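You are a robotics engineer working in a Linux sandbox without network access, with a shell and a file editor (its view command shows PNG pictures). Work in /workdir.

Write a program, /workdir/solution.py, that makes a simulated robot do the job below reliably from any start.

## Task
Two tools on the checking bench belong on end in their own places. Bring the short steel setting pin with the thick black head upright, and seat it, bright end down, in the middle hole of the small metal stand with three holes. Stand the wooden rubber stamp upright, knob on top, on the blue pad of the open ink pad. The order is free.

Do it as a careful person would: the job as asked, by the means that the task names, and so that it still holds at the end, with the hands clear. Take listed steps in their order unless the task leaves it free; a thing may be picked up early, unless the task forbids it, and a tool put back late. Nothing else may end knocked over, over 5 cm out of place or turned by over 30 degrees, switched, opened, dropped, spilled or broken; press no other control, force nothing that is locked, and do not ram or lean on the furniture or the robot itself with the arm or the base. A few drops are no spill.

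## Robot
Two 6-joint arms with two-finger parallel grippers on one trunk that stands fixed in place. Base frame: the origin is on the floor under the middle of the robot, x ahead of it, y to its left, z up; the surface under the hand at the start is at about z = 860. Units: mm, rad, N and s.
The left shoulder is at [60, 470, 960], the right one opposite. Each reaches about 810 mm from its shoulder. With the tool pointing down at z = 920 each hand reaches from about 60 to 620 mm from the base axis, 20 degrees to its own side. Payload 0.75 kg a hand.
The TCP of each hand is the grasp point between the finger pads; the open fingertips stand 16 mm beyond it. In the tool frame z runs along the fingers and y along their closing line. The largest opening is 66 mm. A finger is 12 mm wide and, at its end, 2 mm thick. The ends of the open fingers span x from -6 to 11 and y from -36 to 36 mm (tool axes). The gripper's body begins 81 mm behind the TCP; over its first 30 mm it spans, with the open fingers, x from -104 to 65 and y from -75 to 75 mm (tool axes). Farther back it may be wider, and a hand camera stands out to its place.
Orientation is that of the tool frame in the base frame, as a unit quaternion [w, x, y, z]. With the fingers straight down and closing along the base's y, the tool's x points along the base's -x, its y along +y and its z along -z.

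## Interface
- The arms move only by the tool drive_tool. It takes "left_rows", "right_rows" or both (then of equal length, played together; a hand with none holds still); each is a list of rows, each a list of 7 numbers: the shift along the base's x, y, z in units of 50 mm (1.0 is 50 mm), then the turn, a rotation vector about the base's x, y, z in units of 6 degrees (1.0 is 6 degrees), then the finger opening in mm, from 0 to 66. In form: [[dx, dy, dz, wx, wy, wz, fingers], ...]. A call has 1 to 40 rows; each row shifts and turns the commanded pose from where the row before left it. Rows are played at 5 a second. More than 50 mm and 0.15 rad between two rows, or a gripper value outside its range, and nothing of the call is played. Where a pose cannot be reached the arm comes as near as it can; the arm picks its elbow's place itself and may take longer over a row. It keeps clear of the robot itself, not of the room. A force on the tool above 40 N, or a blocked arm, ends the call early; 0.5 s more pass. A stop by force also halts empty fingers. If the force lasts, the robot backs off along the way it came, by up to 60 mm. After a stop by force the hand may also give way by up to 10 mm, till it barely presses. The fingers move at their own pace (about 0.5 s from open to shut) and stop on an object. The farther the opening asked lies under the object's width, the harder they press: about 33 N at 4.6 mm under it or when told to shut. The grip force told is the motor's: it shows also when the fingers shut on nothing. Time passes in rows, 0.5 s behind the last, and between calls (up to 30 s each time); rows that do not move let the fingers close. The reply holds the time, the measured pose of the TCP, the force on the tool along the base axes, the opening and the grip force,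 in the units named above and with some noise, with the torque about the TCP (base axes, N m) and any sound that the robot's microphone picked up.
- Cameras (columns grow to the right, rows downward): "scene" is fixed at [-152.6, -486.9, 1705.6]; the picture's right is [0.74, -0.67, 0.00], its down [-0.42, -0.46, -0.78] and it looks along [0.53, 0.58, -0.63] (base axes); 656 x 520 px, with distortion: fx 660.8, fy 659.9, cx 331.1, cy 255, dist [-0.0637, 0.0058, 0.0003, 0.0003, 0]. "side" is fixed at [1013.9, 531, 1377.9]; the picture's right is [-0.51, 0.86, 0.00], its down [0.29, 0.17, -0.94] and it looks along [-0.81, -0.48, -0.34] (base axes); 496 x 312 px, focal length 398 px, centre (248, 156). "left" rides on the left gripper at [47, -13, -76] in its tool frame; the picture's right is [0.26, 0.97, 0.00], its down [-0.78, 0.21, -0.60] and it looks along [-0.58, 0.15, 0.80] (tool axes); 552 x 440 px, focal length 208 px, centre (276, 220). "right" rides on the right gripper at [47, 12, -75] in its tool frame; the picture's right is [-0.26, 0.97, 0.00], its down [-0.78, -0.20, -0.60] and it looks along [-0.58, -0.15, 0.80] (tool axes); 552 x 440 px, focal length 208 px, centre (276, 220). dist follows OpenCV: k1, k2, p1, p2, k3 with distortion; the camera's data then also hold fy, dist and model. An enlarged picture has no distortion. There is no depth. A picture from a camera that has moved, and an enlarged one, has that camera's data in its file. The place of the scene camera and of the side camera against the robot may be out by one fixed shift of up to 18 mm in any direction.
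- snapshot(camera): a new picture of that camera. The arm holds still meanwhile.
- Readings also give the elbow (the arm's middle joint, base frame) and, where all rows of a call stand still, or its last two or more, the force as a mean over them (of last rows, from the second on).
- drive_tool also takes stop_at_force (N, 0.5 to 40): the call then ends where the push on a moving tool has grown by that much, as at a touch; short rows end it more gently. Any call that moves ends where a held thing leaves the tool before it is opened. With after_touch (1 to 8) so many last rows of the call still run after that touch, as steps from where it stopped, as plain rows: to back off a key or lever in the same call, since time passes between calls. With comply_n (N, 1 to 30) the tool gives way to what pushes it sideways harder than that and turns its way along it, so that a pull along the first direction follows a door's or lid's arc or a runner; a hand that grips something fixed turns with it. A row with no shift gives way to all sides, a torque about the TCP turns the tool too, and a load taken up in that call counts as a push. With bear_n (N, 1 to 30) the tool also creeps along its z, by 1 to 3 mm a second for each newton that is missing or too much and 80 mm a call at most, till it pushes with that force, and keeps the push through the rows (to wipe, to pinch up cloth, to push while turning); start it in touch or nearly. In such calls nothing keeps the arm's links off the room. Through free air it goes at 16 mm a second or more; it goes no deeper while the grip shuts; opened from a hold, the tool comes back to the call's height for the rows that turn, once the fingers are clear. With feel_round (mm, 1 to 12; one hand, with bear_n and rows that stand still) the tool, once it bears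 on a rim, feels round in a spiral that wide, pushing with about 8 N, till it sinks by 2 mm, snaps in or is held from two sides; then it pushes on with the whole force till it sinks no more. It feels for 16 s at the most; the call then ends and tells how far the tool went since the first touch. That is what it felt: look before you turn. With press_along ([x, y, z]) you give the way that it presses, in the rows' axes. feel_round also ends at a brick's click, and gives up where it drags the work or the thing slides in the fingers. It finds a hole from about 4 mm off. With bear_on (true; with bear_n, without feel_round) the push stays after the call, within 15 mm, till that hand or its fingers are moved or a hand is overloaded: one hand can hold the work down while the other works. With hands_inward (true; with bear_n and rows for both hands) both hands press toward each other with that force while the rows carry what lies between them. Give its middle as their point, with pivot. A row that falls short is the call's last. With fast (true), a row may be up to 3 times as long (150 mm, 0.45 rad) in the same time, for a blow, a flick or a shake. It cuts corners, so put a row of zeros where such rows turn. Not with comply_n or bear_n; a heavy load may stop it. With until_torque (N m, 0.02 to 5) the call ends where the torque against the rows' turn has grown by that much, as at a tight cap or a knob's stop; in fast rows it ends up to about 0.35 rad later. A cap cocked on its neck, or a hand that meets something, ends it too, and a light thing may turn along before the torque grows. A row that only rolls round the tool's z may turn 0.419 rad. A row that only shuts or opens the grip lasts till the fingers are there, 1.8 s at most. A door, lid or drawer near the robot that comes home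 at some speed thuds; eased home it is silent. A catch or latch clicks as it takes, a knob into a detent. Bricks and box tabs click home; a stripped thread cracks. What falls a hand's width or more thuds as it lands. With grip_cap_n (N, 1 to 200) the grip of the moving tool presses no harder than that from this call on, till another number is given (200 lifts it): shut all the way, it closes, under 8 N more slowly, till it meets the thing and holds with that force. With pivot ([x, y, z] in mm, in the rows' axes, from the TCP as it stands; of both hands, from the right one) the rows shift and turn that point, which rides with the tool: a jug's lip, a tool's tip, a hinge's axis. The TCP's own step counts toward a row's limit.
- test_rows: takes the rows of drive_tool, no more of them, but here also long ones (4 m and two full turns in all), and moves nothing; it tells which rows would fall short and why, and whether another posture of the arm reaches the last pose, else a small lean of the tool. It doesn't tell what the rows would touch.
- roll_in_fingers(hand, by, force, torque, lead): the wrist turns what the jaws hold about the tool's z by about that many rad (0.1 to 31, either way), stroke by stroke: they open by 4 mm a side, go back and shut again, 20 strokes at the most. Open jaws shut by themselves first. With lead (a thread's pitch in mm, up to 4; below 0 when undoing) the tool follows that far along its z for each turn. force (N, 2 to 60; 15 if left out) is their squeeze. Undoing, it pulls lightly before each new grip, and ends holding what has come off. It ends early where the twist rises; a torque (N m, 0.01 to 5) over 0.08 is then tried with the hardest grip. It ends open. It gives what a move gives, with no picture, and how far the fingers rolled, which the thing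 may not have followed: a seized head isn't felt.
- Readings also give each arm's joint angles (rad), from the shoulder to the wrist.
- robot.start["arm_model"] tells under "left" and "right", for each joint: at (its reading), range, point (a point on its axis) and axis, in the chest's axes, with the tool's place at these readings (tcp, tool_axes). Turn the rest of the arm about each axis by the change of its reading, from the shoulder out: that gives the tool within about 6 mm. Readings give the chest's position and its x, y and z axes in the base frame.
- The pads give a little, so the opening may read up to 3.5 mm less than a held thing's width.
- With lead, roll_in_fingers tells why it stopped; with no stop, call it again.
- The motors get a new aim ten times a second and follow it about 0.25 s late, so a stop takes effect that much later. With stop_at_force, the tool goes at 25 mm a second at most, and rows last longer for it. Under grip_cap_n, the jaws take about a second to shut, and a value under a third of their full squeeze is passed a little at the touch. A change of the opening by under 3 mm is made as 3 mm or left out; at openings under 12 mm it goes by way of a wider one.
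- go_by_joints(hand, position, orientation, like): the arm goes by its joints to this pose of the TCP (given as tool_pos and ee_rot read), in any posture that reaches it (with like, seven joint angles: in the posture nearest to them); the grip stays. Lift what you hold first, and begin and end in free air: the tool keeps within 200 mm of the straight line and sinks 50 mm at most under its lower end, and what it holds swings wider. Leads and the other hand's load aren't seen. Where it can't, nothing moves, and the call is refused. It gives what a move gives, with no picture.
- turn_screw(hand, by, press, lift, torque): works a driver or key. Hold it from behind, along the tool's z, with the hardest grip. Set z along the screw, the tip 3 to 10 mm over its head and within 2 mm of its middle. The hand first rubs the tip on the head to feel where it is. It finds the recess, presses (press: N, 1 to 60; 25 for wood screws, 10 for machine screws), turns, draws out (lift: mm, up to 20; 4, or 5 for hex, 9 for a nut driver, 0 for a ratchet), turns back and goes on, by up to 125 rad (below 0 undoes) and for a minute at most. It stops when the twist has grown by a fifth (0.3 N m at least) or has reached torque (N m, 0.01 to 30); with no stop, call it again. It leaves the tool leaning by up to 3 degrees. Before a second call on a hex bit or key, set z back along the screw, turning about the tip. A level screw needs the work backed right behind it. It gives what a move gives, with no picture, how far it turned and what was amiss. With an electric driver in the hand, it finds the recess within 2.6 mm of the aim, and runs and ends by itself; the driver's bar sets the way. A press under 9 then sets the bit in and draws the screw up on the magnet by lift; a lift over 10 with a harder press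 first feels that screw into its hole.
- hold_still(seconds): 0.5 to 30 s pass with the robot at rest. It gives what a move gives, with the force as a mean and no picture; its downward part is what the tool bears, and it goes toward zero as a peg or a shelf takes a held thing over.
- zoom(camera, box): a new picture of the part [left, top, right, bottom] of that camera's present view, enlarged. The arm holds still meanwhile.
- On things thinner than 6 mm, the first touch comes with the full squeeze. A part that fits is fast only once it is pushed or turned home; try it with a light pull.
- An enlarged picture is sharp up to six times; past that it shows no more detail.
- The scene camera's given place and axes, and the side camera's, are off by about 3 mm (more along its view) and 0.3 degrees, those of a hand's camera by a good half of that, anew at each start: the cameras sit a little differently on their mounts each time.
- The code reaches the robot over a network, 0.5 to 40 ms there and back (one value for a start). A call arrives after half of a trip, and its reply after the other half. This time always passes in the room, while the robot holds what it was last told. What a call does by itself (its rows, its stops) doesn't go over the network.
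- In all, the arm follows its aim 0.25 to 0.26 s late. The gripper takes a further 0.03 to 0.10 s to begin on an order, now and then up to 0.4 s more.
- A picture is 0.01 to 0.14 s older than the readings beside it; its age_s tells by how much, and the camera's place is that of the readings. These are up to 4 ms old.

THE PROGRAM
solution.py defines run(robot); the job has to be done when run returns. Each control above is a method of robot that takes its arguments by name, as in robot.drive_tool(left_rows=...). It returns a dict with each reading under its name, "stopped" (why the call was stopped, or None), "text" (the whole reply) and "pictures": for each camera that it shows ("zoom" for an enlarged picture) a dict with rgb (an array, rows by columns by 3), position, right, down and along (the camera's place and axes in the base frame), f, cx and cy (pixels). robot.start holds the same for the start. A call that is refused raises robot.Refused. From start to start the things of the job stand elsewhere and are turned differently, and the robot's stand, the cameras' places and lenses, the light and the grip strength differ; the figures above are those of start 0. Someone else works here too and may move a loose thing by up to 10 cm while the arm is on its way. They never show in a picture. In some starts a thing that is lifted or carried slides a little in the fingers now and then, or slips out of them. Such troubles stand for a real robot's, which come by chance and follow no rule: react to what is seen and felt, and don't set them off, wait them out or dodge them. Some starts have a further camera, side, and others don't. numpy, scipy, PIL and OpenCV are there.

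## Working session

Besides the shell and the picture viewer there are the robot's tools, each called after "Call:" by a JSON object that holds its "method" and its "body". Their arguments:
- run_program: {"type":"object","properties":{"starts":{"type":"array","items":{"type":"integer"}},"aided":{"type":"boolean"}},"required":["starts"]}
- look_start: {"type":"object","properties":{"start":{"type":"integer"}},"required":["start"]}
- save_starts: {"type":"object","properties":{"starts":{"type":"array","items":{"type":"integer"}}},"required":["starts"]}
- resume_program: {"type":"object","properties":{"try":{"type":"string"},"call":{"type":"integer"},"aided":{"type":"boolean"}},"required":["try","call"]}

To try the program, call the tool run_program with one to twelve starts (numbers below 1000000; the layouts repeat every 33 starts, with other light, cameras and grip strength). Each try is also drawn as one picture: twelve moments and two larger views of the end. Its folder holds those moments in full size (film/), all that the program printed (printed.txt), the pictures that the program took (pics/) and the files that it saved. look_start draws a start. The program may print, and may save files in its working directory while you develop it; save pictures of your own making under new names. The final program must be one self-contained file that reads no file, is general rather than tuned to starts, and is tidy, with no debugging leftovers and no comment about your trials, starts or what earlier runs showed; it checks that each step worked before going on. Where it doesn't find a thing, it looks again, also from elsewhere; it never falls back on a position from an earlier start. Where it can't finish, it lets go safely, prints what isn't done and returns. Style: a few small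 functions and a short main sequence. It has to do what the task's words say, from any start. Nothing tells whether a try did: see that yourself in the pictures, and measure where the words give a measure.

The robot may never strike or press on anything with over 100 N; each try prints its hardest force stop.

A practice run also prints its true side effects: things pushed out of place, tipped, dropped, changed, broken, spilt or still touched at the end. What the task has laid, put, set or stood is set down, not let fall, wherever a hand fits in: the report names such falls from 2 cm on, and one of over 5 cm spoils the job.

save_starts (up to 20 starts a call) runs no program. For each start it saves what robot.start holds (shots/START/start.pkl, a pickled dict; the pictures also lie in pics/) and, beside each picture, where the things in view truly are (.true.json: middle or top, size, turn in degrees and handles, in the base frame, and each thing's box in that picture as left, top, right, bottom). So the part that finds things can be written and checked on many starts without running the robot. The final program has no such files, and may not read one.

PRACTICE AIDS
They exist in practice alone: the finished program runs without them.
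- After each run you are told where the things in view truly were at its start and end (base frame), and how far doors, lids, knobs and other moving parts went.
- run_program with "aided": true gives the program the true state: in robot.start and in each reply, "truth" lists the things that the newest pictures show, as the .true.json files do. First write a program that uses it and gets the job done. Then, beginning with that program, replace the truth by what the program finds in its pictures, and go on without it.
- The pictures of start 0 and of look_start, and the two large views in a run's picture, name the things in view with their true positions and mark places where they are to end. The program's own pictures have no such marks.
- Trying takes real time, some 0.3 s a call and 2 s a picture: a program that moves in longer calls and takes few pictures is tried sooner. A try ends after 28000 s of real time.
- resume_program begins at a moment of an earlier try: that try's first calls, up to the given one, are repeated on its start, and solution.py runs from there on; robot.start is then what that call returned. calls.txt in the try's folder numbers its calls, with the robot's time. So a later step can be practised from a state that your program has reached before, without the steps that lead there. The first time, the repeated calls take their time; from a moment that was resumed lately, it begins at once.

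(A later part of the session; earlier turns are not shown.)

View /workdir/v/m0.jpg

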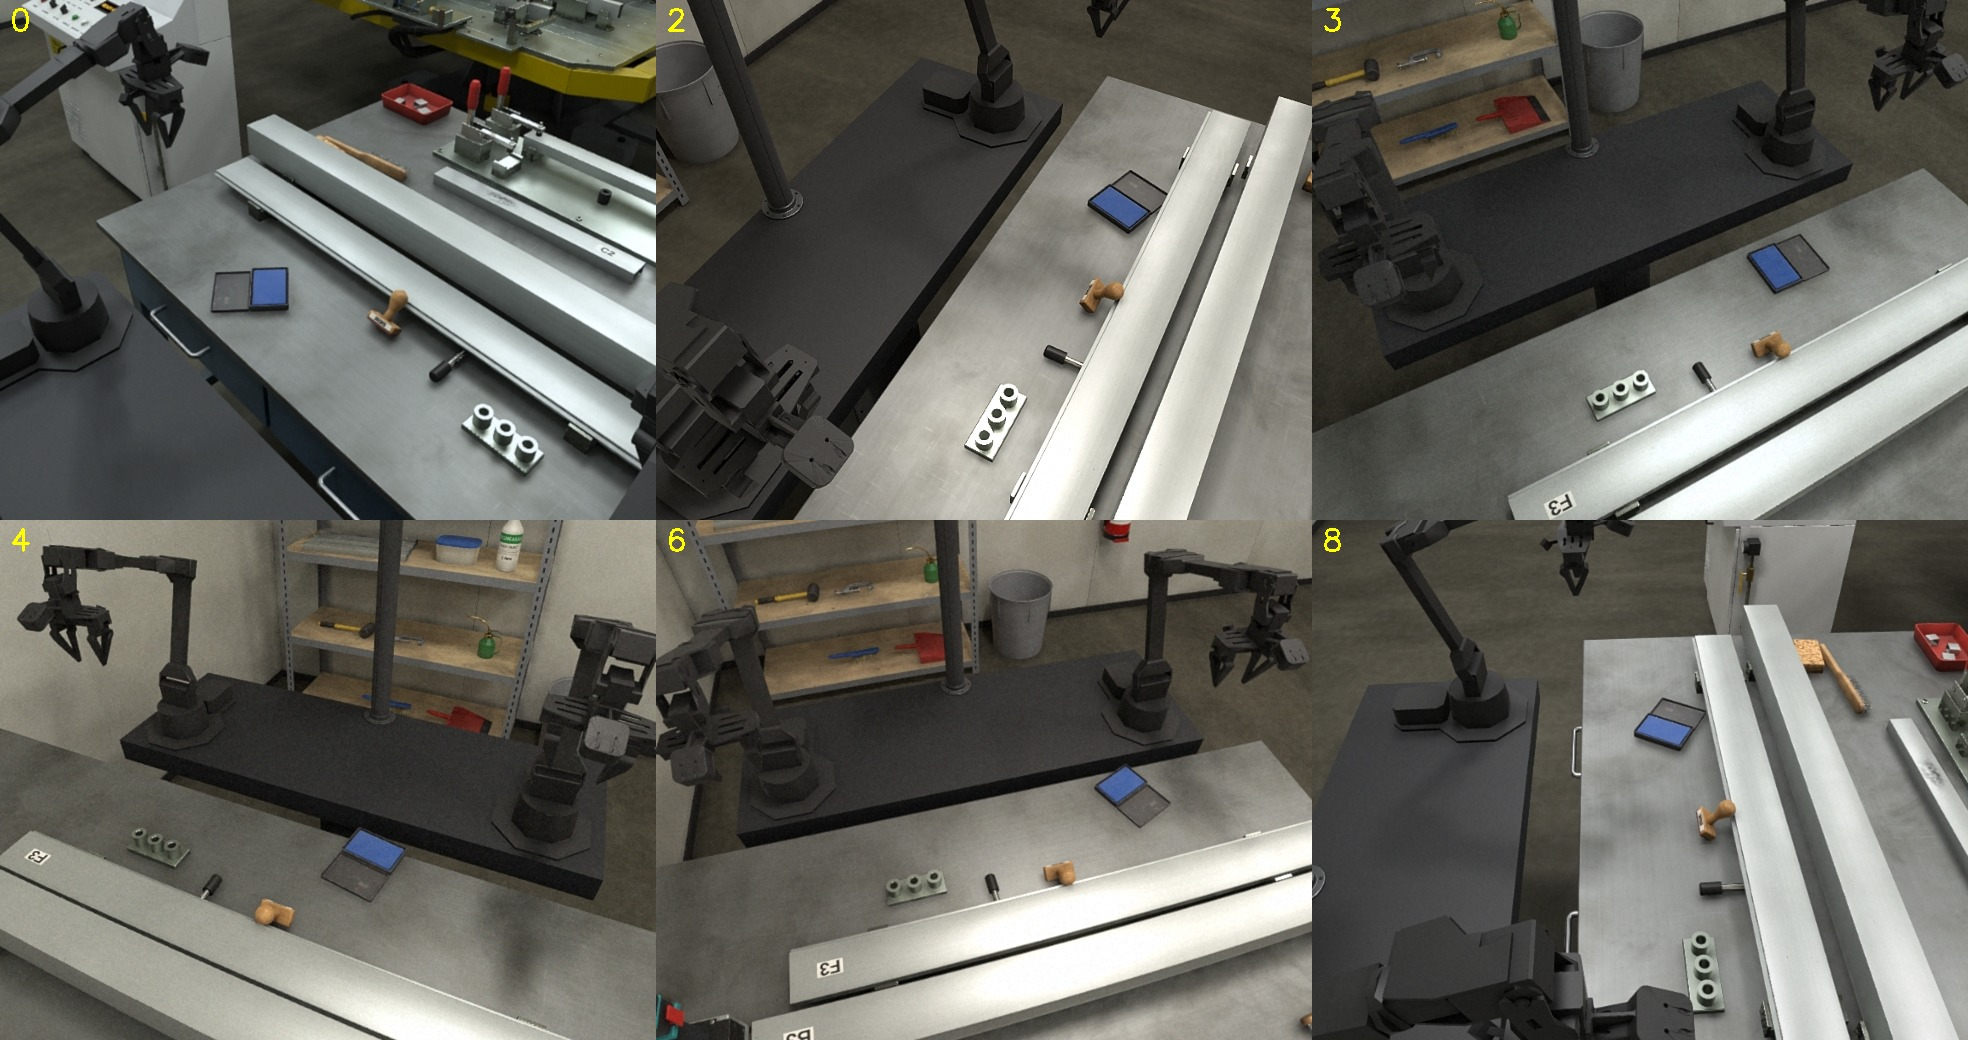

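View /workdir/v/m1.jpg

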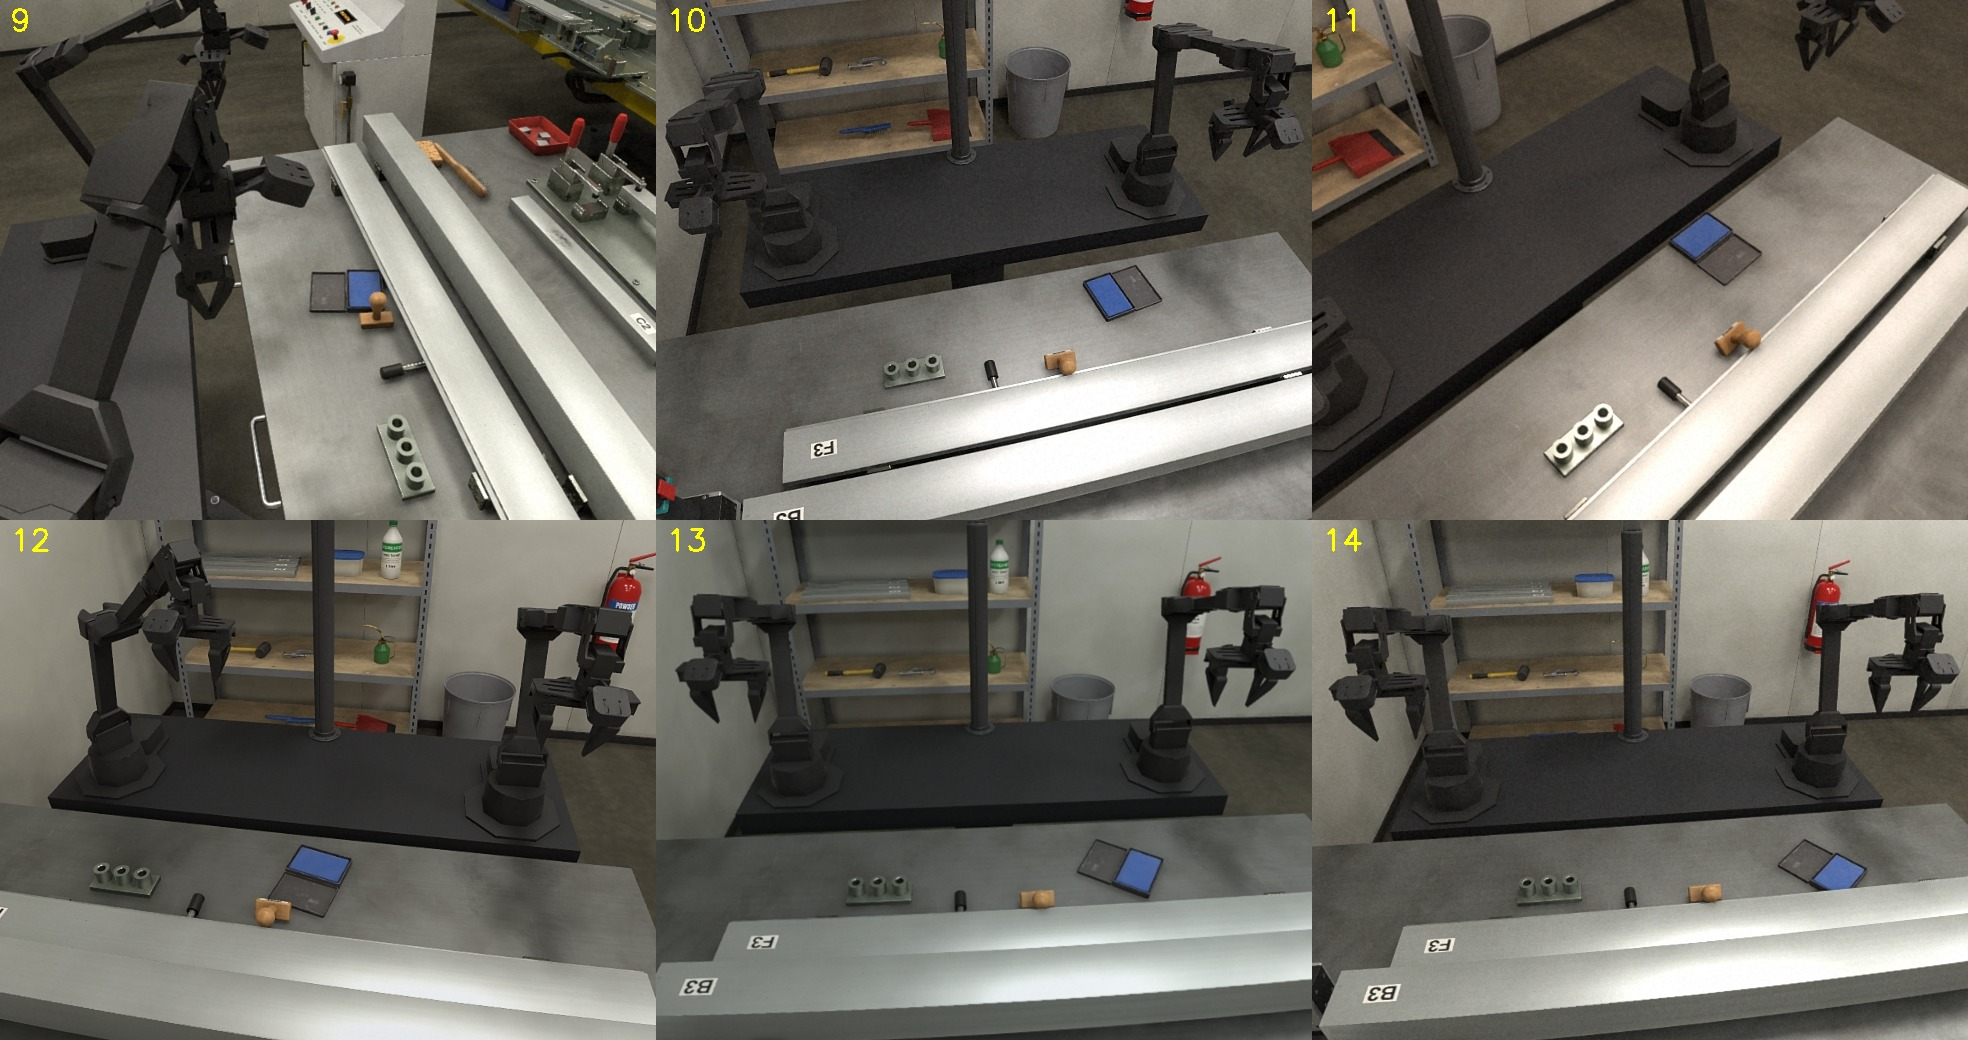

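View /workdir/v/m2.jpg

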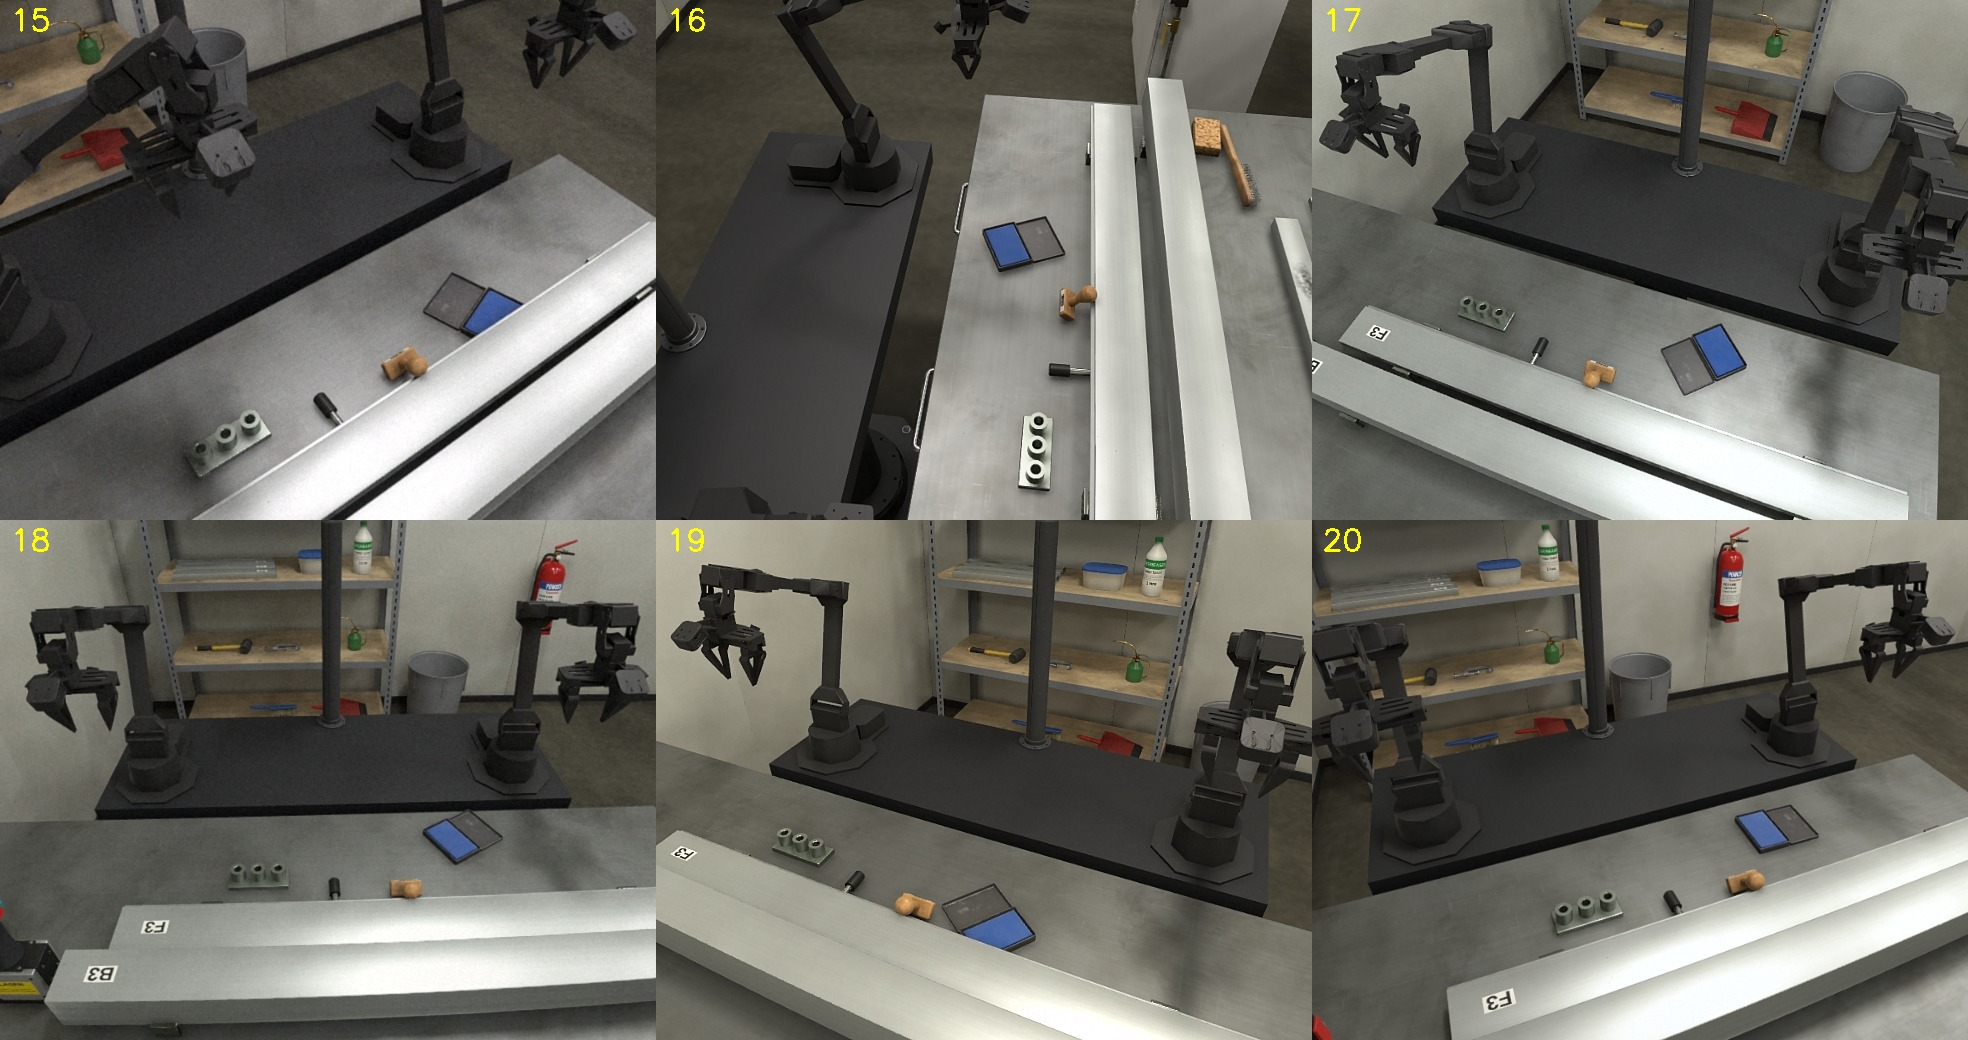

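View /workdir/v/m3.jpg

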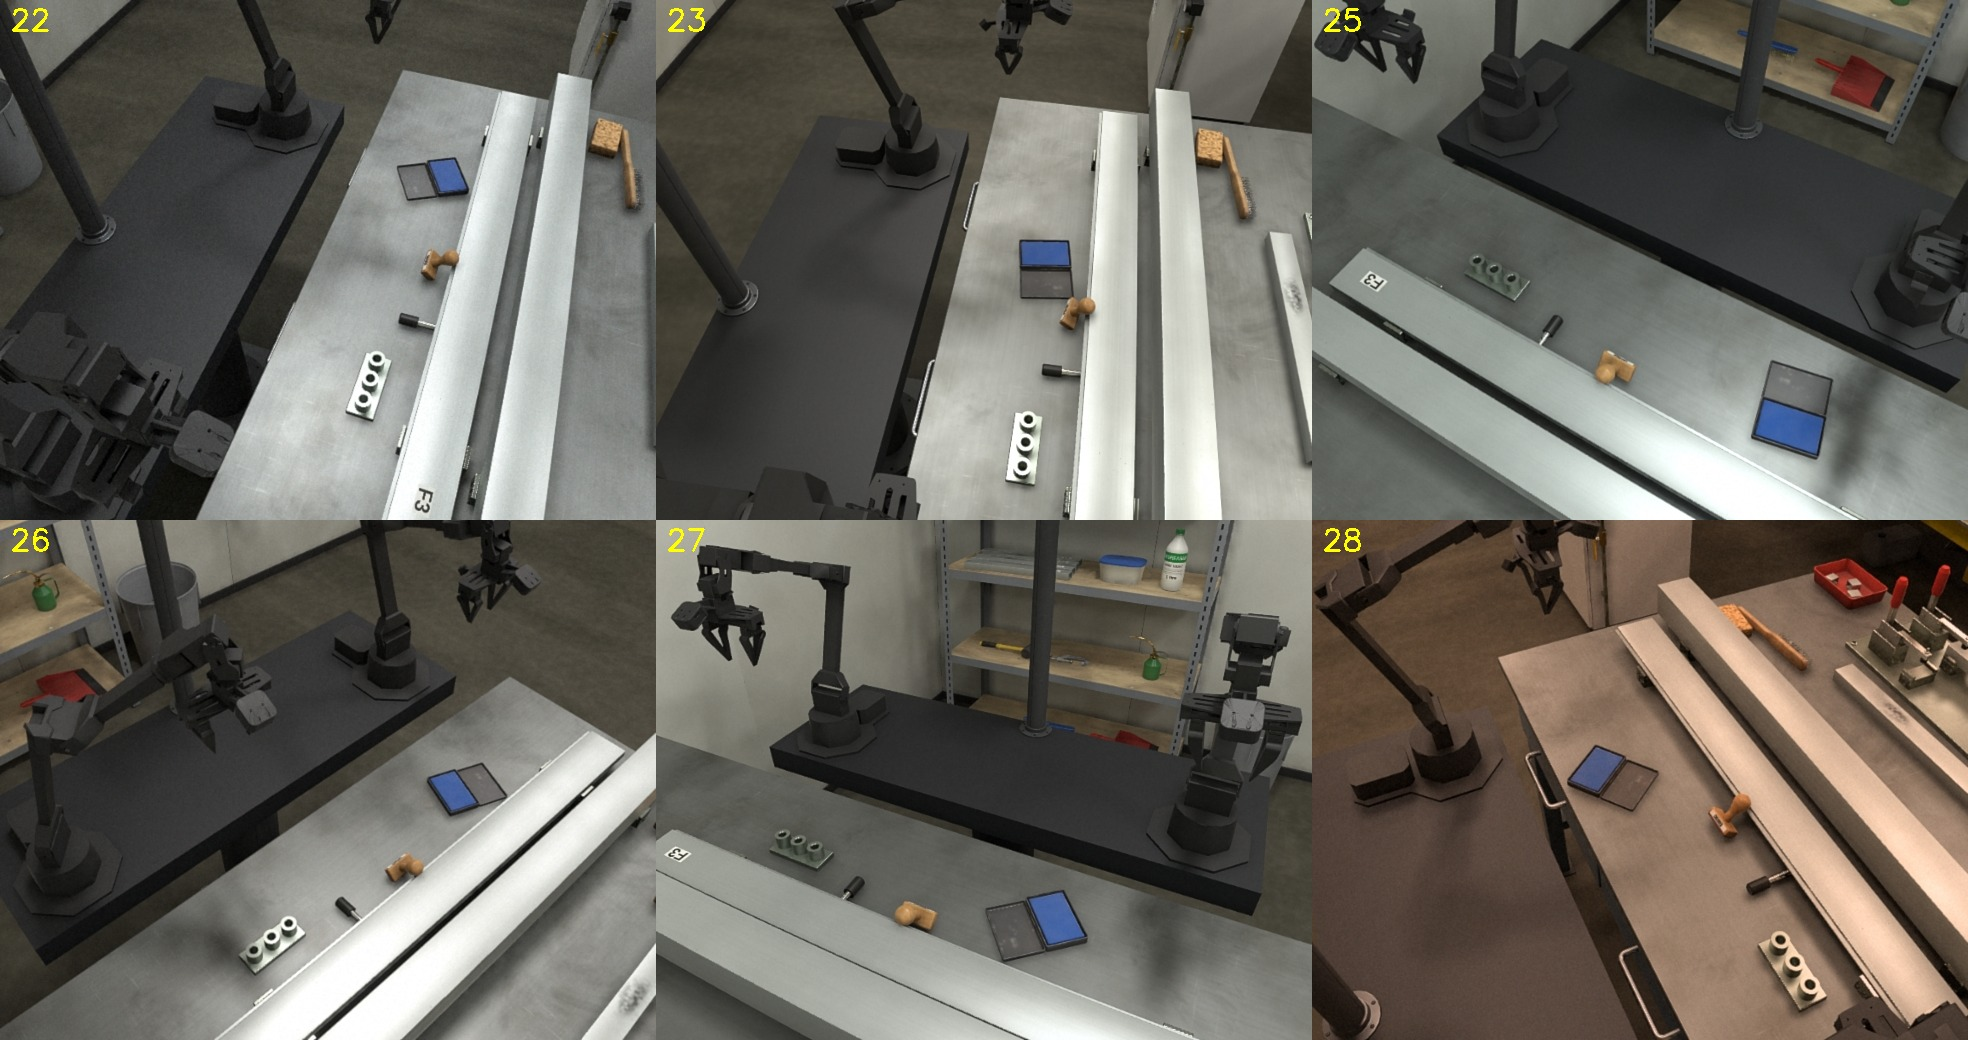

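```bash
cd /workdir; cat > solution.py <<'E'
import numpy as np, pickle
from scipy.spatial.transform import Rotation as Rot
def Rq(q): return Rot.from_quat([q[1],q[2],q[3],q[0]]).as_matrix()
DOWN=np.diag([-1.,1,-1])
def Ry(a): return Rot.from_euler('y',a,degrees=True).as_matrix()
def Rz(a): return Rot.from_euler('z',a,degrees=True).as_matrix()
def proj(c,P):
    d=np.array(P,float)-c['position']; z=d@c['along']; x=d@c['right']/z; y=d@c['down']/z
    k=c.get('dist',[0]*5); r=x*x+y*y; s=1+k[0]*r+k[1]*r*r
    return c['cx']+c['f']*x*s, c['cy']+c['f']*y*s
def run(robot):
    st=robot.start; log=[]
    print(st.keys()); print(st['truth'])
    T={t['name']:t for t in st['truth'] if 'centre' in t}
    cmd={h:[np.array(st[h+'_tool_pos']),Rq(st[h+'_ee_rot'])] for h in('left','right')}
    def move(h,p,R,g=66):
        p=np.array(p,float); d=p-cmd[h][0]; w=Rot.from_matrix(R@cmd[h][1].T).as_rotvec()
        n=int(max(1,np.ceil(np.linalg.norm(d)/30),np.ceil(np.linalg.norm(w)/0.1)))
        rows=[[*(d/n/50),*(np.degrees(w)/n/6),g]]*n
        r=robot.drive_tool(**{h+'_rows':[[float(x) for x in q] for q in rows]})
        cmd[h]=[p,R]
        print(h,'cmd',p,'got',r[h+'_tool_pos'],'rot err',np.degrees(Rot.from_matrix(Rq(r[h+'_ee_rot'])@R.T).as_rotvec()).round(1),r[h+'_force'],r['stopped'],list(r['pictures']),r['t'])
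        log.append(('move',r)); return r
    def zoom(cam,P,w):
        c=st['pictures'][cam]; u,v=proj(c,P); H,W=c['rgb'].shape[:2]; h=w*H/W
        r=robot.zoom(camera=cam,box=[int(u-w/2),int(v-h/2),int(u+w/2),int(v+h/2)])
        z=r['pictures']['zoom']; print({k:(v if k!='rgb' else v.shape) for k,v in z.items()},r['t']); log.append(('zoom',r))
    for n in ['setting pin','rubber stamp','pin stand','ink pad']:
        zoom('scene',T[n]['centre'],110)
    for n in ['setting pin','rubber stamp','pin stand']:
        zoom('side',T[n]['centre'],82)
    P=np.array(T['setting pin']['centre']); S=np.array(T['pin stand']['centre']); M=np.array(T['rubber stamp']['centre'])
    r=move('right',S+[-10,0,120],DOWN); print(r['text'])
    r=robot.snapshot(camera='right'); log.append(('snap',r)); print(r['text'])
    move('right',P+[-30,0,100],DOWN)
    log.append(('snap',robot.snapshot(camera='right')))
    move('right',P+[-70,0,60],Ry(-40)@DOWN)
    log.append(('snap',robot.snapshot(camera='right')))
    move('right',[300,-400,1100],DOWN)
    move('left',M+[-20,0,100],DOWN)
    log.append(('snap',robot.snapshot(camera='left')))
    move('left',M+[0,60,90],Rz(-90)@Ry(-30)@DOWN)
    log.append(('snap',robot.snapshot(camera='left')))
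    r=robot.zoom(camera='left',box=[150,50,400,250]); log.append(('zoom',r))
    pickle.dump(log,open('log.pkl','wb'))
E
```

```text
(no output)
```

Call:
{"method": "run_program", "body": {"starts": [0], "aided": true}}

```text
start 0: the program crashed; ended at 0 s after 1 calls; force stops 0; side effects: none; picture: runs/003_start0/film.png
truly, at the start (base frame, mm): setting pin middle [484.0, -69.0, 871.0], turned -89.0 degrees; middle pin stand hole top [430.0, -220.0, 872.0], turned -90.0 degrees; rubber stamp middle [492.0, 70.0, 897.0], turned -90.0 degrees; ink pad top [382.0, 286.0, 874.0], turned 51.0 degrees; ink pad middle [354.0, 309.0, 868.0], turned 51.0 degrees; left battery catch middle [650.0, -558.0, 1077.0], turned to 0.0 degrees (shut 0.0, open 50.0); battery pack middle [650.0, -590.0, 1096.0], turned -90.0 degrees; right battery catch middle [650.0, -622.0, 1077.0], turned to 0.0 degrees (shut 0.0, open 50.0); pin stand middle [430.0, -220.0, 879.0], turned -90.0 degrees; scanner switch middle [614.0, -582.0, 905.0], slid to 0.0 (shut 0.0, open 16.0); scanner tool head middle [649.0, -592.0, 965.0], turned -90.0 degrees; left bench drawer middle [398.0, 397.0, 741.0], slid to 0.0 (shut 0.0, open 360.0)
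truly, at the end (base frame, mm): setting pin middle [484.0, -69.0, 871.0], turned -89.0 degrees; middle pin stand hole top [430.0, -220.0, 872.0], turned -90.0 degrees; rubber stamp middle [492.0, 70.0, 897.0], turned -90.0 degrees; ink pad top [382.0, 286.0, 874.0], turned 51.0 degrees; ink pad middle [354.0, 309.0, 868.0], turned 51.0 degrees; left battery catch middle [650.0, -558.0, 1077.0], turned to 0.0 degrees (shut 0.0, open 50.0); battery pack middle [650.0, -590.0, 1096.0], turned -90.0 degrees; right battery catch middle [650.0, -622.0, 1077.0], turned to 0.0 degrees (shut 0.0, open 50.0); pin stand middle [430.0, -220.0, 879.0], turned -90.0 degrees; scanner switch middle [614.0, -582.0, 905.0], slid to 0.0 (shut 0.0, open 16.0); scanner tool head middle [649.0, -592.0, 965.0], turned -90.0 degrees; left bench drawer middle [398.0, 397.0, 741.0], slid to 0.0 (shut 0.0, open 360.0)
truly, parts that move: left battery catch turns from 0 (shut) to 50 (open) degrees: 0 at the start, 0 to 0 on the way, 0 at the end; right battery catch turns from 0 (shut) to 50 (open) degrees: 0 at the start, 0 to 0 on the way, 0 at the end; scanner switch slides from 0 (shut) to 16 (open) mm: 0 at the start, 0 to 0 on the way, 0 at the end; left bench drawer slides from 0 (shut) to 360 (open) mm: 0 at the start, 0 to 0 on the way, 0 at the end
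centre': [484.0, -69.0, 871.0], 'size': [22.0, 22.0, 81.0], 'yaw': -89.0, 'tilt': 90, 'foot_top_z': [858.0, 884.0]}, {'name': 'middle pin stand hole', 'top': [430.0, -220.0, 872.0], 'size': [15.0, 15.0], 'yaw': -90.0}, {'name': 'rubber stamp', 'centre': [492.0, 70.0, 897.0], 'size': [62.0, 32.0, 78.0], 'yaw': -90.0, 'tilt': 43, 'foot_top_z': [858.0, 937.0], 'handles': [[507.0, 70.0, 913.0]]}, {'name': 'ink pad', 'top': [382.0, 286.0, 874.0], 'size': [96.0, 58.0], 'yaw': 51.0}, {'name': 'ink pad', 'centre': [354.0, 309.0, 868.0], 'size': [110.0, 144.0, 16.0], 'yaw': 51.0, 'tilt': 0, 'foot_top_z': [860.0, 876.0]}, {'name': 'left battery catch', 'centre': [650.0, -558.0, 1077.0], 'handles': [[650.0, -557.0, 1093.0]], 'moves': 'turns', 'axis': [-1.0, 0.0, 0.0], 'pivot': [650.0, -563.0, 1064.0], 'now': 0.0, 'shut_open': [0.0, 50.0]}, {'name': 'battery pack', 'centre': [650.0, -590.0, 1096.0], 'size': [60.0, 42.0, 52.0], 'yaw': -90.0, 'tilt': 0, 'foot_top_z': [1070.0, 1122.0]}, {'name': 'right battery catch', 'centre': [650.0, -622.0, 1077.0], 'handles': [[650.0, -623.0, 1093.0]], 'moves': 'turns', 'axis': [1.0, 0.0, 0.0], 'pivot': [650.0, -616.0, 1064.0], 'now': 0.0, 'shut_open': [0.0, 50.0]}, {'name': 'pin stand', 'centre': [430.0, -220.0, 879.0], 'size': [120.0, 50.0, 38.0], 'yaw': -90.0, 'tilt': 0, 'foot_top_z': [860.0, 898.0]}, {'name': 'scanner switch', 'centre': [614.0, -582.0, 905.0], 'handles': [[613.0, -582.0, 905.0]], 'moves': 'slides', 'axis': [0.0, -1.0, 0.0], 'now': 0.0, 'shut_open': [0.0, 16.0]}, {'name': 'scanner tool head', 'centre': [649.0, -592.0, 965.0], 'size': [112.0, 64.0, 210.0], 'yaw': -90.0, 'tilt': 0, 'foot_top_z': [860.0, 1070.0]}, {'name': 'left bench drawer', 'centre': [398.0, 397.0, 741.0], 'handles': [[216.0, 397.0, 770.0]], 'moves': 'slides', 'axis':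 [-1.0, 0.0, 0.0], 'now': 0.0, 'shut_open': [0.0, 360.0]}]
Traceback (most recent call last):
  File "solution.py", line 29, in run
    zoom('scene',T[n]['centre'],110)
    ~~~~^^^^^^^^^^^^^^^^^^^^^^^^^^^^
  File "solution.py", line 27, in zoom
    z=r['pictures']['zoom']; print({k:(v if k!='rgb' else v.shape) for k,v in z.items()},r['t']); log.append(('zoom',r))
                                                                                         ~^^^^^
KeyError: 't'
```

```bash
cd /workdir; sed -i "s/for k,v in z.items()},r\['t'\])/for k,v in z.items()},r['text'])/; s/print(st.keys()); print(st\['truth'\])//" solution.py
```

```text
(no output)
```

Call:
{"method": "run_program", "body": {"starts": [0], "aided": true}}

```text
start 0: the program ran to its end; ended at 18 s after 19 calls; force stops 0; side effects: none; picture: runs/004_start0/film.png
truly, at the start (base frame, mm): setting pin middle [484.0, -69.0, 871.0], turned -89.0 degrees; middle pin stand hole top [430.0, -220.0, 872.0], turned -90.0 degrees; rubber stamp middle [492.0, 70.0, 897.0], turned -90.0 degrees; ink pad top [382.0, 286.0, 874.0], turned 51.0 degrees; ink pad middle [354.0, 309.0, 868.0], turned 51.0 degrees; left battery catch middle [650.0, -558.0, 1077.0], turned to 0.0 degrees (shut 0.0, open 50.0); battery pack middle [650.0, -590.0, 1096.0], turned -90.0 degrees; right battery catch middle [650.0, -622.0, 1077.0], turned to 0.0 degrees (shut 0.0, open 50.0); pin stand middle [430.0, -220.0, 879.0], turned -90.0 degrees; scanner switch middle [614.0, -582.0, 905.0], slid to 0.0 (shut 0.0, open 16.0); scanner tool head middle [649.0, -592.0, 965.0], turned -90.0 degrees; left bench drawer middle [398.0, 397.0, 741.0], slid to 0.0 (shut 0.0, open 360.0)
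truly, at the end (base frame, mm): setting pin middle [484.0, -69.0, 871.0], turned -89.0 degrees; middle pin stand hole top [430.0, -220.0, 872.0], turned -90.0 degrees; rubber stamp middle [492.0, 70.0, 897.0], turned -90.0 degrees; ink pad top [382.0, 286.0, 874.0], turned 51.0 degrees; spare flat rail middle [562.0, 100.0, 895.0], turned -90.0 degrees; spare box rail middle [685.0, 100.0, 924.0], turned -90.0 degrees; ink pad middle [354.0, 309.0, 868.0], turned 51.0 degrees; pin stand middle [430.0, -220.0, 879.0], turned -90.0 degrees; left bench drawer middle [398.0, 397.0, 741.0], slid to 0.0 (shut 0.0, open 360.0); middle bench drawer middle [398.0, -120.0, 741.0], slid to 0.0 (shut 0.0, open 360.0); left battery catch middle [650.0, -558.0, 1077.0], turned to 0.0 degrees (shut 0.0, open 50.0); battery pack middle [650.0, -590.0, 1096.0], turned -90.0 degrees; scanner switch middle [614.0, -582.0, 905.0], slid to 0.0 (shut 0.0, open 16.0); right battery catch middle [650.0, -622.0, 1077.0], turned to 0.0 degrees (shut 0.0, open 50.0); scanner tool head middle [649.0, -592.0, 965.0], turned -90.0 degrees; right bench drawer middle [398.0, -638.0, 741.0], slid to 0.0 (shut 0.0, open 360.0)
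truly, parts that move: left battery catch turns from 0 (shut) to 50 (open) degrees: 0 at the start, 0 to 0 on the way, 0 at the end; right battery catch turns from 0 (shut) to 50 (open) degrees: 0 at the start, 0 to 0 on the way, 0 at the end; scanner switch slides from 0 (shut) to 16 (open) mm: 0 at the start, 0 to 0 on the way, 0 at the end; left bench drawer slides from 0 (shut) to 360 (open) mm: 0 at the start, 0 to 0 on the way, 0 at the end; middle bench drawer slides from 0 (shut) to 360 (open) mm: 0 at the start, 0 to 0 on the way, 0 at the end; right bench drawer slides from 0 (shut) to 360 (open) mm: 0 at the start, 0 to 0 on the way, 0 at the end
array([ 0.5256,  0.5767, -0.6254]), 'f': 3922.3, 'cx': 840.7, 'cy': 36.6, 'age_s': 0.11, 'rgb': (521, 656, 3)} 5.94 times; it has an f, cx and cy of its own
{'position': array([1013.9,  531. , 1377.9]), 'right': array([-0.5054,  0.8629,  0.    ]), 'down': array([ 0.2943,  0.1724, -0.94  ]), 'along': array([-0.8111, -0.4751, -0.3411]), 'f': 2404.4, 'cx': 925.5, 'cy': -427.7, 'age_s': 0.074, 'rgb': (312, 496, 3)} 6.05 times; it has an f, cx and cy of its own
{'position': array([1013.9,  531. , 1377.9]), 'right': array([-0.5054,  0.8629,  0.    ]), 'down': array([ 0.2943,  0.1724, -0.94  ]), 'along': array([-0.8111, -0.4751, -0.3411]), 'f': 2404.4, 'cx': 653.3, 'cy': -494.2, 'age_s': 0.081, 'rgb': (312, 496, 3)} 6.05 times; it has an f, cx and cy of its own
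{'position': array([1013.9,  531. , 1377.9]), 'right': array([-0.5054,  0.8629,  0.    ]), 'down': array([ 0.2943,  0.1724, -0.94  ]), 'along': array([-0.8111, -0.4751, -0.3411]), 'f': 2385.0, 'cx': 1094.0, 'cy': -240.0, 'age_s': 0.077, 'rgb': (312, 496, 3)} 6.00 times; it has an f, cx and cy of its own
right cmd [ 420. -220.  999.] got [414.0, -223.2, 996.7] rot err [-0.6  0.6  0. ] [-12.2, -9.9, -3.6] None [] 3.1
t: 3.1
left_tool_pos: [300.2, 470.2, 1157.9]
left_ee_rot: [-0.004, 0.001, 1.0, -0.001]
left_force: [-2.4, 0.6, -0.7]
left_ft_torque: [-0.02, 0.08, -0.04]
left_finger_gap: 65.9
left_finger_force: 0.0
left_joint angles: [-0.002, -0.337, 0.0, 1.585, 0.002, 1.901, -0.003]
left_elbow: [17.0, 469.9, 1263.1]
right_tool_pos: [414.0, -223.2, 996.7]
right_ee_rot: [-0.005, 0.0, 1.0, -0.005]
right_force: [-12.2, -9.9, -3.6]
right_ft_torque: [-0.13, 0.33, 0.04]
right_finger_gap: 65.9
right_finger_force: 0.1
right_joint angles: [0.611, 0.267, 0.0, 1.428, -0.003, 1.463, 0.609]
right_elbow: [172.1, -392.1, 1233.9]
right joints allow a turn about the tool's z of: [2.443, -3.665]
chest position: [0.1, 0.0, 960.0]
chest axes: [[1.0, 0.0, 0.0], [0.0, 1.0, 0.0], [0.0, 0.0, 1.0]]
taken
right cmd [454. -69. 971.] got [450.4, -71.4, 965.6] rot err [-0.5  0.1  0.2] [-19.8, -20.7, -6.4] None [] 4.8
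right cmd [414. -69. 931.] got [413.3, -71.7, 909.9] rot err [-2.2  1.2 -0.4] [8.6, 17.0, -3.5] None [] 6.8
right cmd [ 300. -400. 1100.] got [301.5, -400.0, 1093.5] rot err [-0.6  0.9  0.1] [0.5, 1.0, -8.3] None [] 10.0
left cmd [472.  70. 997.] got [463.4, 89.5, 1000.1] rot err [0.7 0.1 0. ] [-4.6, 6.0, 0.7] None [] 13.8
left cmd [492. 130. 987.] got [484.7, 146.4, 979.0] rot err [0.4 1.4 0.4] [12.4, -8.2, 1.3] None [] 17.8
```

```bash
cd /workdir; ls -R runs/004_start0 | head -80; cat runs/004_start0/calls.txt; head -c 1200 runs/004_start0/printed.txt
```

```text
runs/004_start0:
calls.txt
film
film.png
log.pkl
pics
printed.txt
solution.py

runs/004_start0/film:
00_0s.png
01_0s.png
02_7s.png
03_7s.png
04_7s.png
05_7s.png
06_14s.png
07_14s.png
08_14s.png
09_14s.png
10_18s.png
11_18s.png

runs/004_start0/pics:
000_left.json
000_left.png
000_right.json
000_right.png
000_scene.json
000_scene.png
000_side.json
000_side.png
001_zoom.json
001_zoom.png
002_zoom.json
002_zoom.png
003_zoom.json
003_zoom.png
004_zoom.json
004_zoom.png
005_zoom.json
005_zoom.png
006_zoom.json
006_zoom.png
007_zoom.json
007_zoom.png
009_right.json
009_right.png
011_right.json
011_right.png
014_right.json
014_right.png
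018_left.json
018_left.png
020_left.json
020_left.png
021_zoom.json
021_zoom.png
1 0.1 s zoom
2 0.1 s zoom
3 0.2 s zoom
4 0.2 s zoom
5 0.2 s zoom
6 0.3 s zoom
7 0.3 s zoom
8 3.1 s drive_tool
9 3.1 s snapshot
10 4.8 s drive_tool
11 4.9 s snapshot
12 6.8 s drive_tool
13 6.8 s snapshot
14 10.0 s drive_tool
15 13.8 s drive_tool
16 13.8 s snapshot
17 17.8 s drive_tool
18 17.8 s snapshot
19 17.9 s zoom
{'position': array([-152.6, -486.9, 1705.6]), 'right': array([ 0.7391, -0.6736,  0.    ]), 'down': array([-0.4213, -0.4622, -0.7803]), 'along': array([ 0.5256,  0.5767, -0.6254]), 'f': 3898.4, 'cx': -342.1, 'cy': -413.9, 'age_s': 0.08, 'rgb': (521, 656, 3)} 5.90 times; it has an f, cx and cy of its own
{'position': array([-152.6, -486.9, 1705.6]), 'right': array([ 0.7391, -0.6736,  0.    ]), 'down': array([-0.4213, -0.4622, -0.7803]), 'along': array([ 0.5256,  0.5767, -0.6254]), 'f': 3928.3, 'cx': -11.2, 'cy': -83.0, 'age_s': 0.087, 'rgb': (521, 656, 3)} 5.94 times; it has an f, cx and cy of its own
{'position': array([-152.6, -486.9, 1705.6]), 'right': array([ 0.7391, -0.6736,  0.    ]), 'down': array([-0.4213, -0.4622, -0.7803]), 'along': array([ 0.5256,  0.5767, -0.6254]), 'f': 3834.0, 'cx': -657.1, 'cy': -823.0, 'age_s': 0.103, 'rgb': (521, 656, 3)} 5.80 times; it has an f, cx and cy of its own
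{'position': array([-152.6, -486.9, 1705.6]), 'right': array([ 0.7391, -0.6736,  0.    ]), 'down': array([-0.4213, -0.4622, -0.7803]), 'along': array([ 0.5256,  0.5767, -0.6254]), 'f': 3922.3, 'cx': 840.7, 'cy': 36.6, 'age_s': 0.11, 'rgb': (521, 656, 3)} 5.94 times; it has an f, cx and c
```

View /workdir/runs/004_start0/film.png

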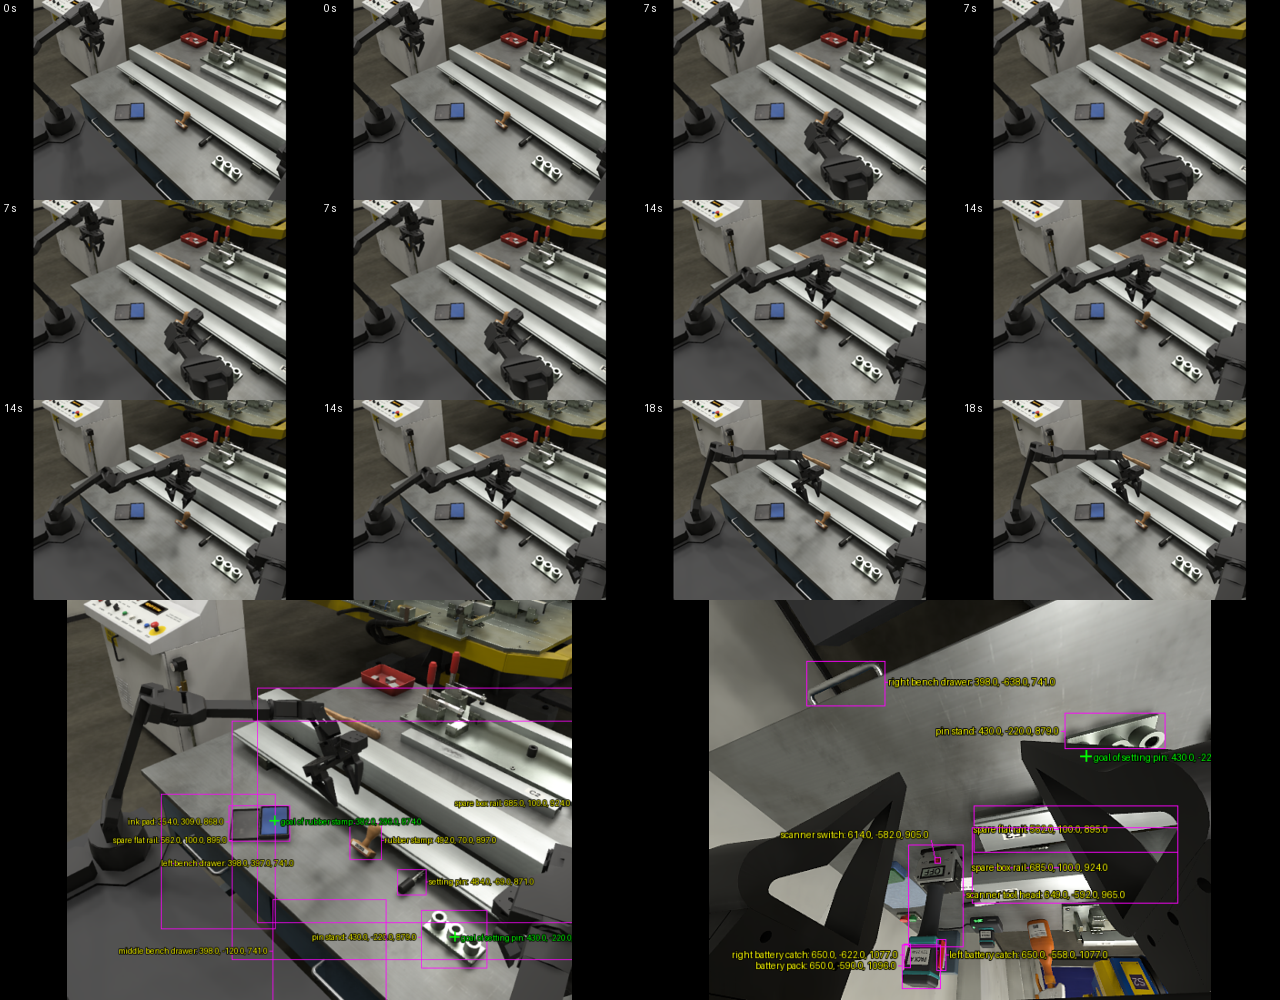

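```bash
cd /workdir; cat > tile.py <<'E'
import sys,cv2,numpy as np
def tile(files,out,cols=3,w=None):
    ims=[cv2.imread(f) if isinstance(f,str) else f for f in files]
    if w: ims=[cv2.resize(i,(w,int(i.shape[0]*w/i.shape[1])),interpolation=cv2.INTER_AREA if w<i.shape[1] else cv2.INTER_CUBIC) for i in ims]
    H=max(i.shape[0] for i in ims);W=max(i.shape[1] for i in ims)
    rows=(len(ims)+cols-1)//cols
    o=np.zeros((rows*H,cols*W,3),np.uint8)
    for k,i in enumerate(ims):
        y,x=k//cols*H,k%cols*W
        o[y:y+i.shape[0],x:x+i.shape[1]]=i
        if isinstance(files[k],str): cv2.putText(o,files[k].split('/')[-1][:-4],(x+4,y+16),0,.5,(0,255,255),1)
    cv2.imwrite(out,o,[1,90])
if __name__=='__main__':
    tile(sys.argv[4:],sys.argv[1],int(sys.argv[2]),int(sys.argv[3]))
E
P=runs/004_start0/pics; python3 tile.py v/a.jpg 3 0 $P/00[1235-7]_zoom.png; python3 tile.py v/b.jpg 3 0 $P/009_right.png $P/011_right.png $P/014_right.png $P/018_left.png $P/020_left.png $P/021_zoom.png; python3 -c "
import pickle
L=pickle.load(open('runs/004_start0/log.pkl','rb'))
for t in L[-3][1]['truth'] if 'truth' in L[-3][1] else []: print(t)
for t in L[-2][1]['truth']: print(t)
"
```

```text
{'name': 'setting pin', 'centre': [484.0, -69.0, 871.0], 'size': [22.0, 22.0, 81.0], 'yaw': -89.0, 'tilt': 90, 'foot_top_z': [858.0, 884.0]}
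{'name': 'middle pin stand hole', 'top': [430.0, -220.0, 872.0], 'size': [15.0, 15.0], 'yaw': -90.0}
{'name': 'rubber stamp', 'centre': [492.0, 70.0, 897.0], 'size': [62.0, 32.0, 78.0], 'yaw': -90.0, 'tilt': 43, 'foot_top_z': [858.0, 937.0], 'handles': [[507.0, 70.0, 913.0]]}
{'name': 'ink pad', 'top': [382.0, 286.0, 874.0], 'size': [96.0, 58.0], 'yaw': 51.0}
{'name': 'spare flat rail', 'centre': [562.0, 100.0, 895.0], 'size': [1120.0, 98.0, 20.0], 'yaw': -90.0, 'tilt': 0, 'foot_top_z': [885.0, 905.0]}
{'name': 'spare box rail', 'centre': [685.0, 100.0, 924.0], 'size': [1200.0, 85.0, 78.0], 'yaw': -90.0, 'tilt': 0, 'foot_top_z': [885.0, 963.0]}
{'name': 'ink pad', 'centre': [354.0, 309.0, 868.0], 'size': [110.0, 144.0, 16.0], 'yaw': 51.0, 'tilt': 0, 'foot_top_z': [860.0, 876.0]}
{'name': 'pin stand', 'centre': [430.0, -220.0, 879.0], 'size': [120.0, 50.0, 38.0], 'yaw': -90.0, 'tilt': 0, 'foot_top_z': [860.0, 898.0]}
{'name': 'left bench drawer', 'centre': [398.0, 397.0, 741.0], 'handles': [[216.0, 397.0, 770.0]], 'moves': 'slides', 'axis': [-1.0, 0.0, 0.0], 'now': 0.0, 'shut_open': [0.0, 360.0]}
{'name': 'middle bench drawer', 'centre': [398.0, -120.0, 741.0], 'handles': [[216.0, -120.0, 770.0]], 'moves': 'slides', 'axis': [-1.0, 0.0, 0.0], 'now': 0.0, 'shut_open': [0.0, 360.0]}
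{'name': 'setting pin', 'centre': [484.0, -69.0, 871.0], 'size': [22.0, 22.0, 81.0], 'yaw': -89.0, 'tilt': 90, 'foot_top_z': [858.0, 884.0]}
{'name': 'middle pin stand hole', 'top': [430.0, -220.0, 872.0], 'size': [15.0, 15.0], 'yaw': -90.0}
{'name': 'rubber stamp', 'centre': [492.0, 70.0, 897.0], 'size': [62.0, 32.0, 78.0], 'yaw': -90.0, 'tilt': 43, 'foot_top_z': [858.0, 937.0], 'handles': [[507.0, 70.0, 913.0]]}
{'name': 'ink pad', 'top': [382.0, 286.0, 874.0], 'size': [96.0, 58.0], 'yaw': 51.0}
{'name': 'spare flat rail', 'centre': [562.0, 100.0, 895.0], 'size': [1120.0, 98.0, 20.0], 'yaw': -90.0, 'tilt': 0, 'foot_top_z': [885.0, 905.0]}
{'name': 'spare box rail', 'centre': [685.0, 100.0, 924.0], 'size': [1200.0, 85.0, 78.0], 'yaw': -90.0, 'tilt': 0, 'foot_top_z': [885.0, 963.0]}
{'name': 'ink pad', 'centre': [354.0, 309.0, 868.0], 'size': [110.0, 144.0, 16.0], 'yaw': 51.0, 'tilt': 0, 'foot_top_z': [860.0, 876.0]}
{'name': 'pin stand', 'centre': [430.0, -220.0, 879.0], 'size': [120.0, 50.0, 38.0], 'yaw': -90.0, 'tilt': 0, 'foot_top_z': [860.0, 898.0]}
{'name': 'left bench drawer', 'centre': [398.0, 397.0, 741.0], 'handles': [[216.0, 397.0, 770.0]], 'moves': 'slides', 'axis': [-1.0, 0.0, 0.0], 'now': 0.0, 'shut_open': [0.0, 360.0]}
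{'name': 'middle bench drawer', 'centre': [398.0, -120.0, 741.0], 'handles': [[216.0, -120.0, 770.0]], 'moves': 'slides', 'axis': [-1.0, 0.0, 0.0], 'now': 0.0, 'shut_open': [0.0, 360.0]}
{'name': 'left battery catch', 'centre': [650.0, -558.0, 1077.0], 'handles': [[650.0, -557.0, 1093.0]], 'moves': 'turns', 'axis': [-1.0, 0.0, 0.0], 'pivot': [650.0, -563.0, 1064.0], 'now': 0.0, 'shut_open': [0.0, 50.0]}
{'name': 'battery pack', 'centre': [650.0, -590.0, 1096.0], 'size': [60.0, 42.0, 52.0], 'yaw': -90.0, 'tilt': 0, 'foot_top_z': [1070.0, 1122.0]}
{'name': 'scanner tool head', 'centre': [649.0, -592.0, 965.0], 'size': [112.0, 64.0, 210.0], 'yaw': -90.0, 'tilt': 0, 'foot_top_z': [860.0, 1070.0]}
```

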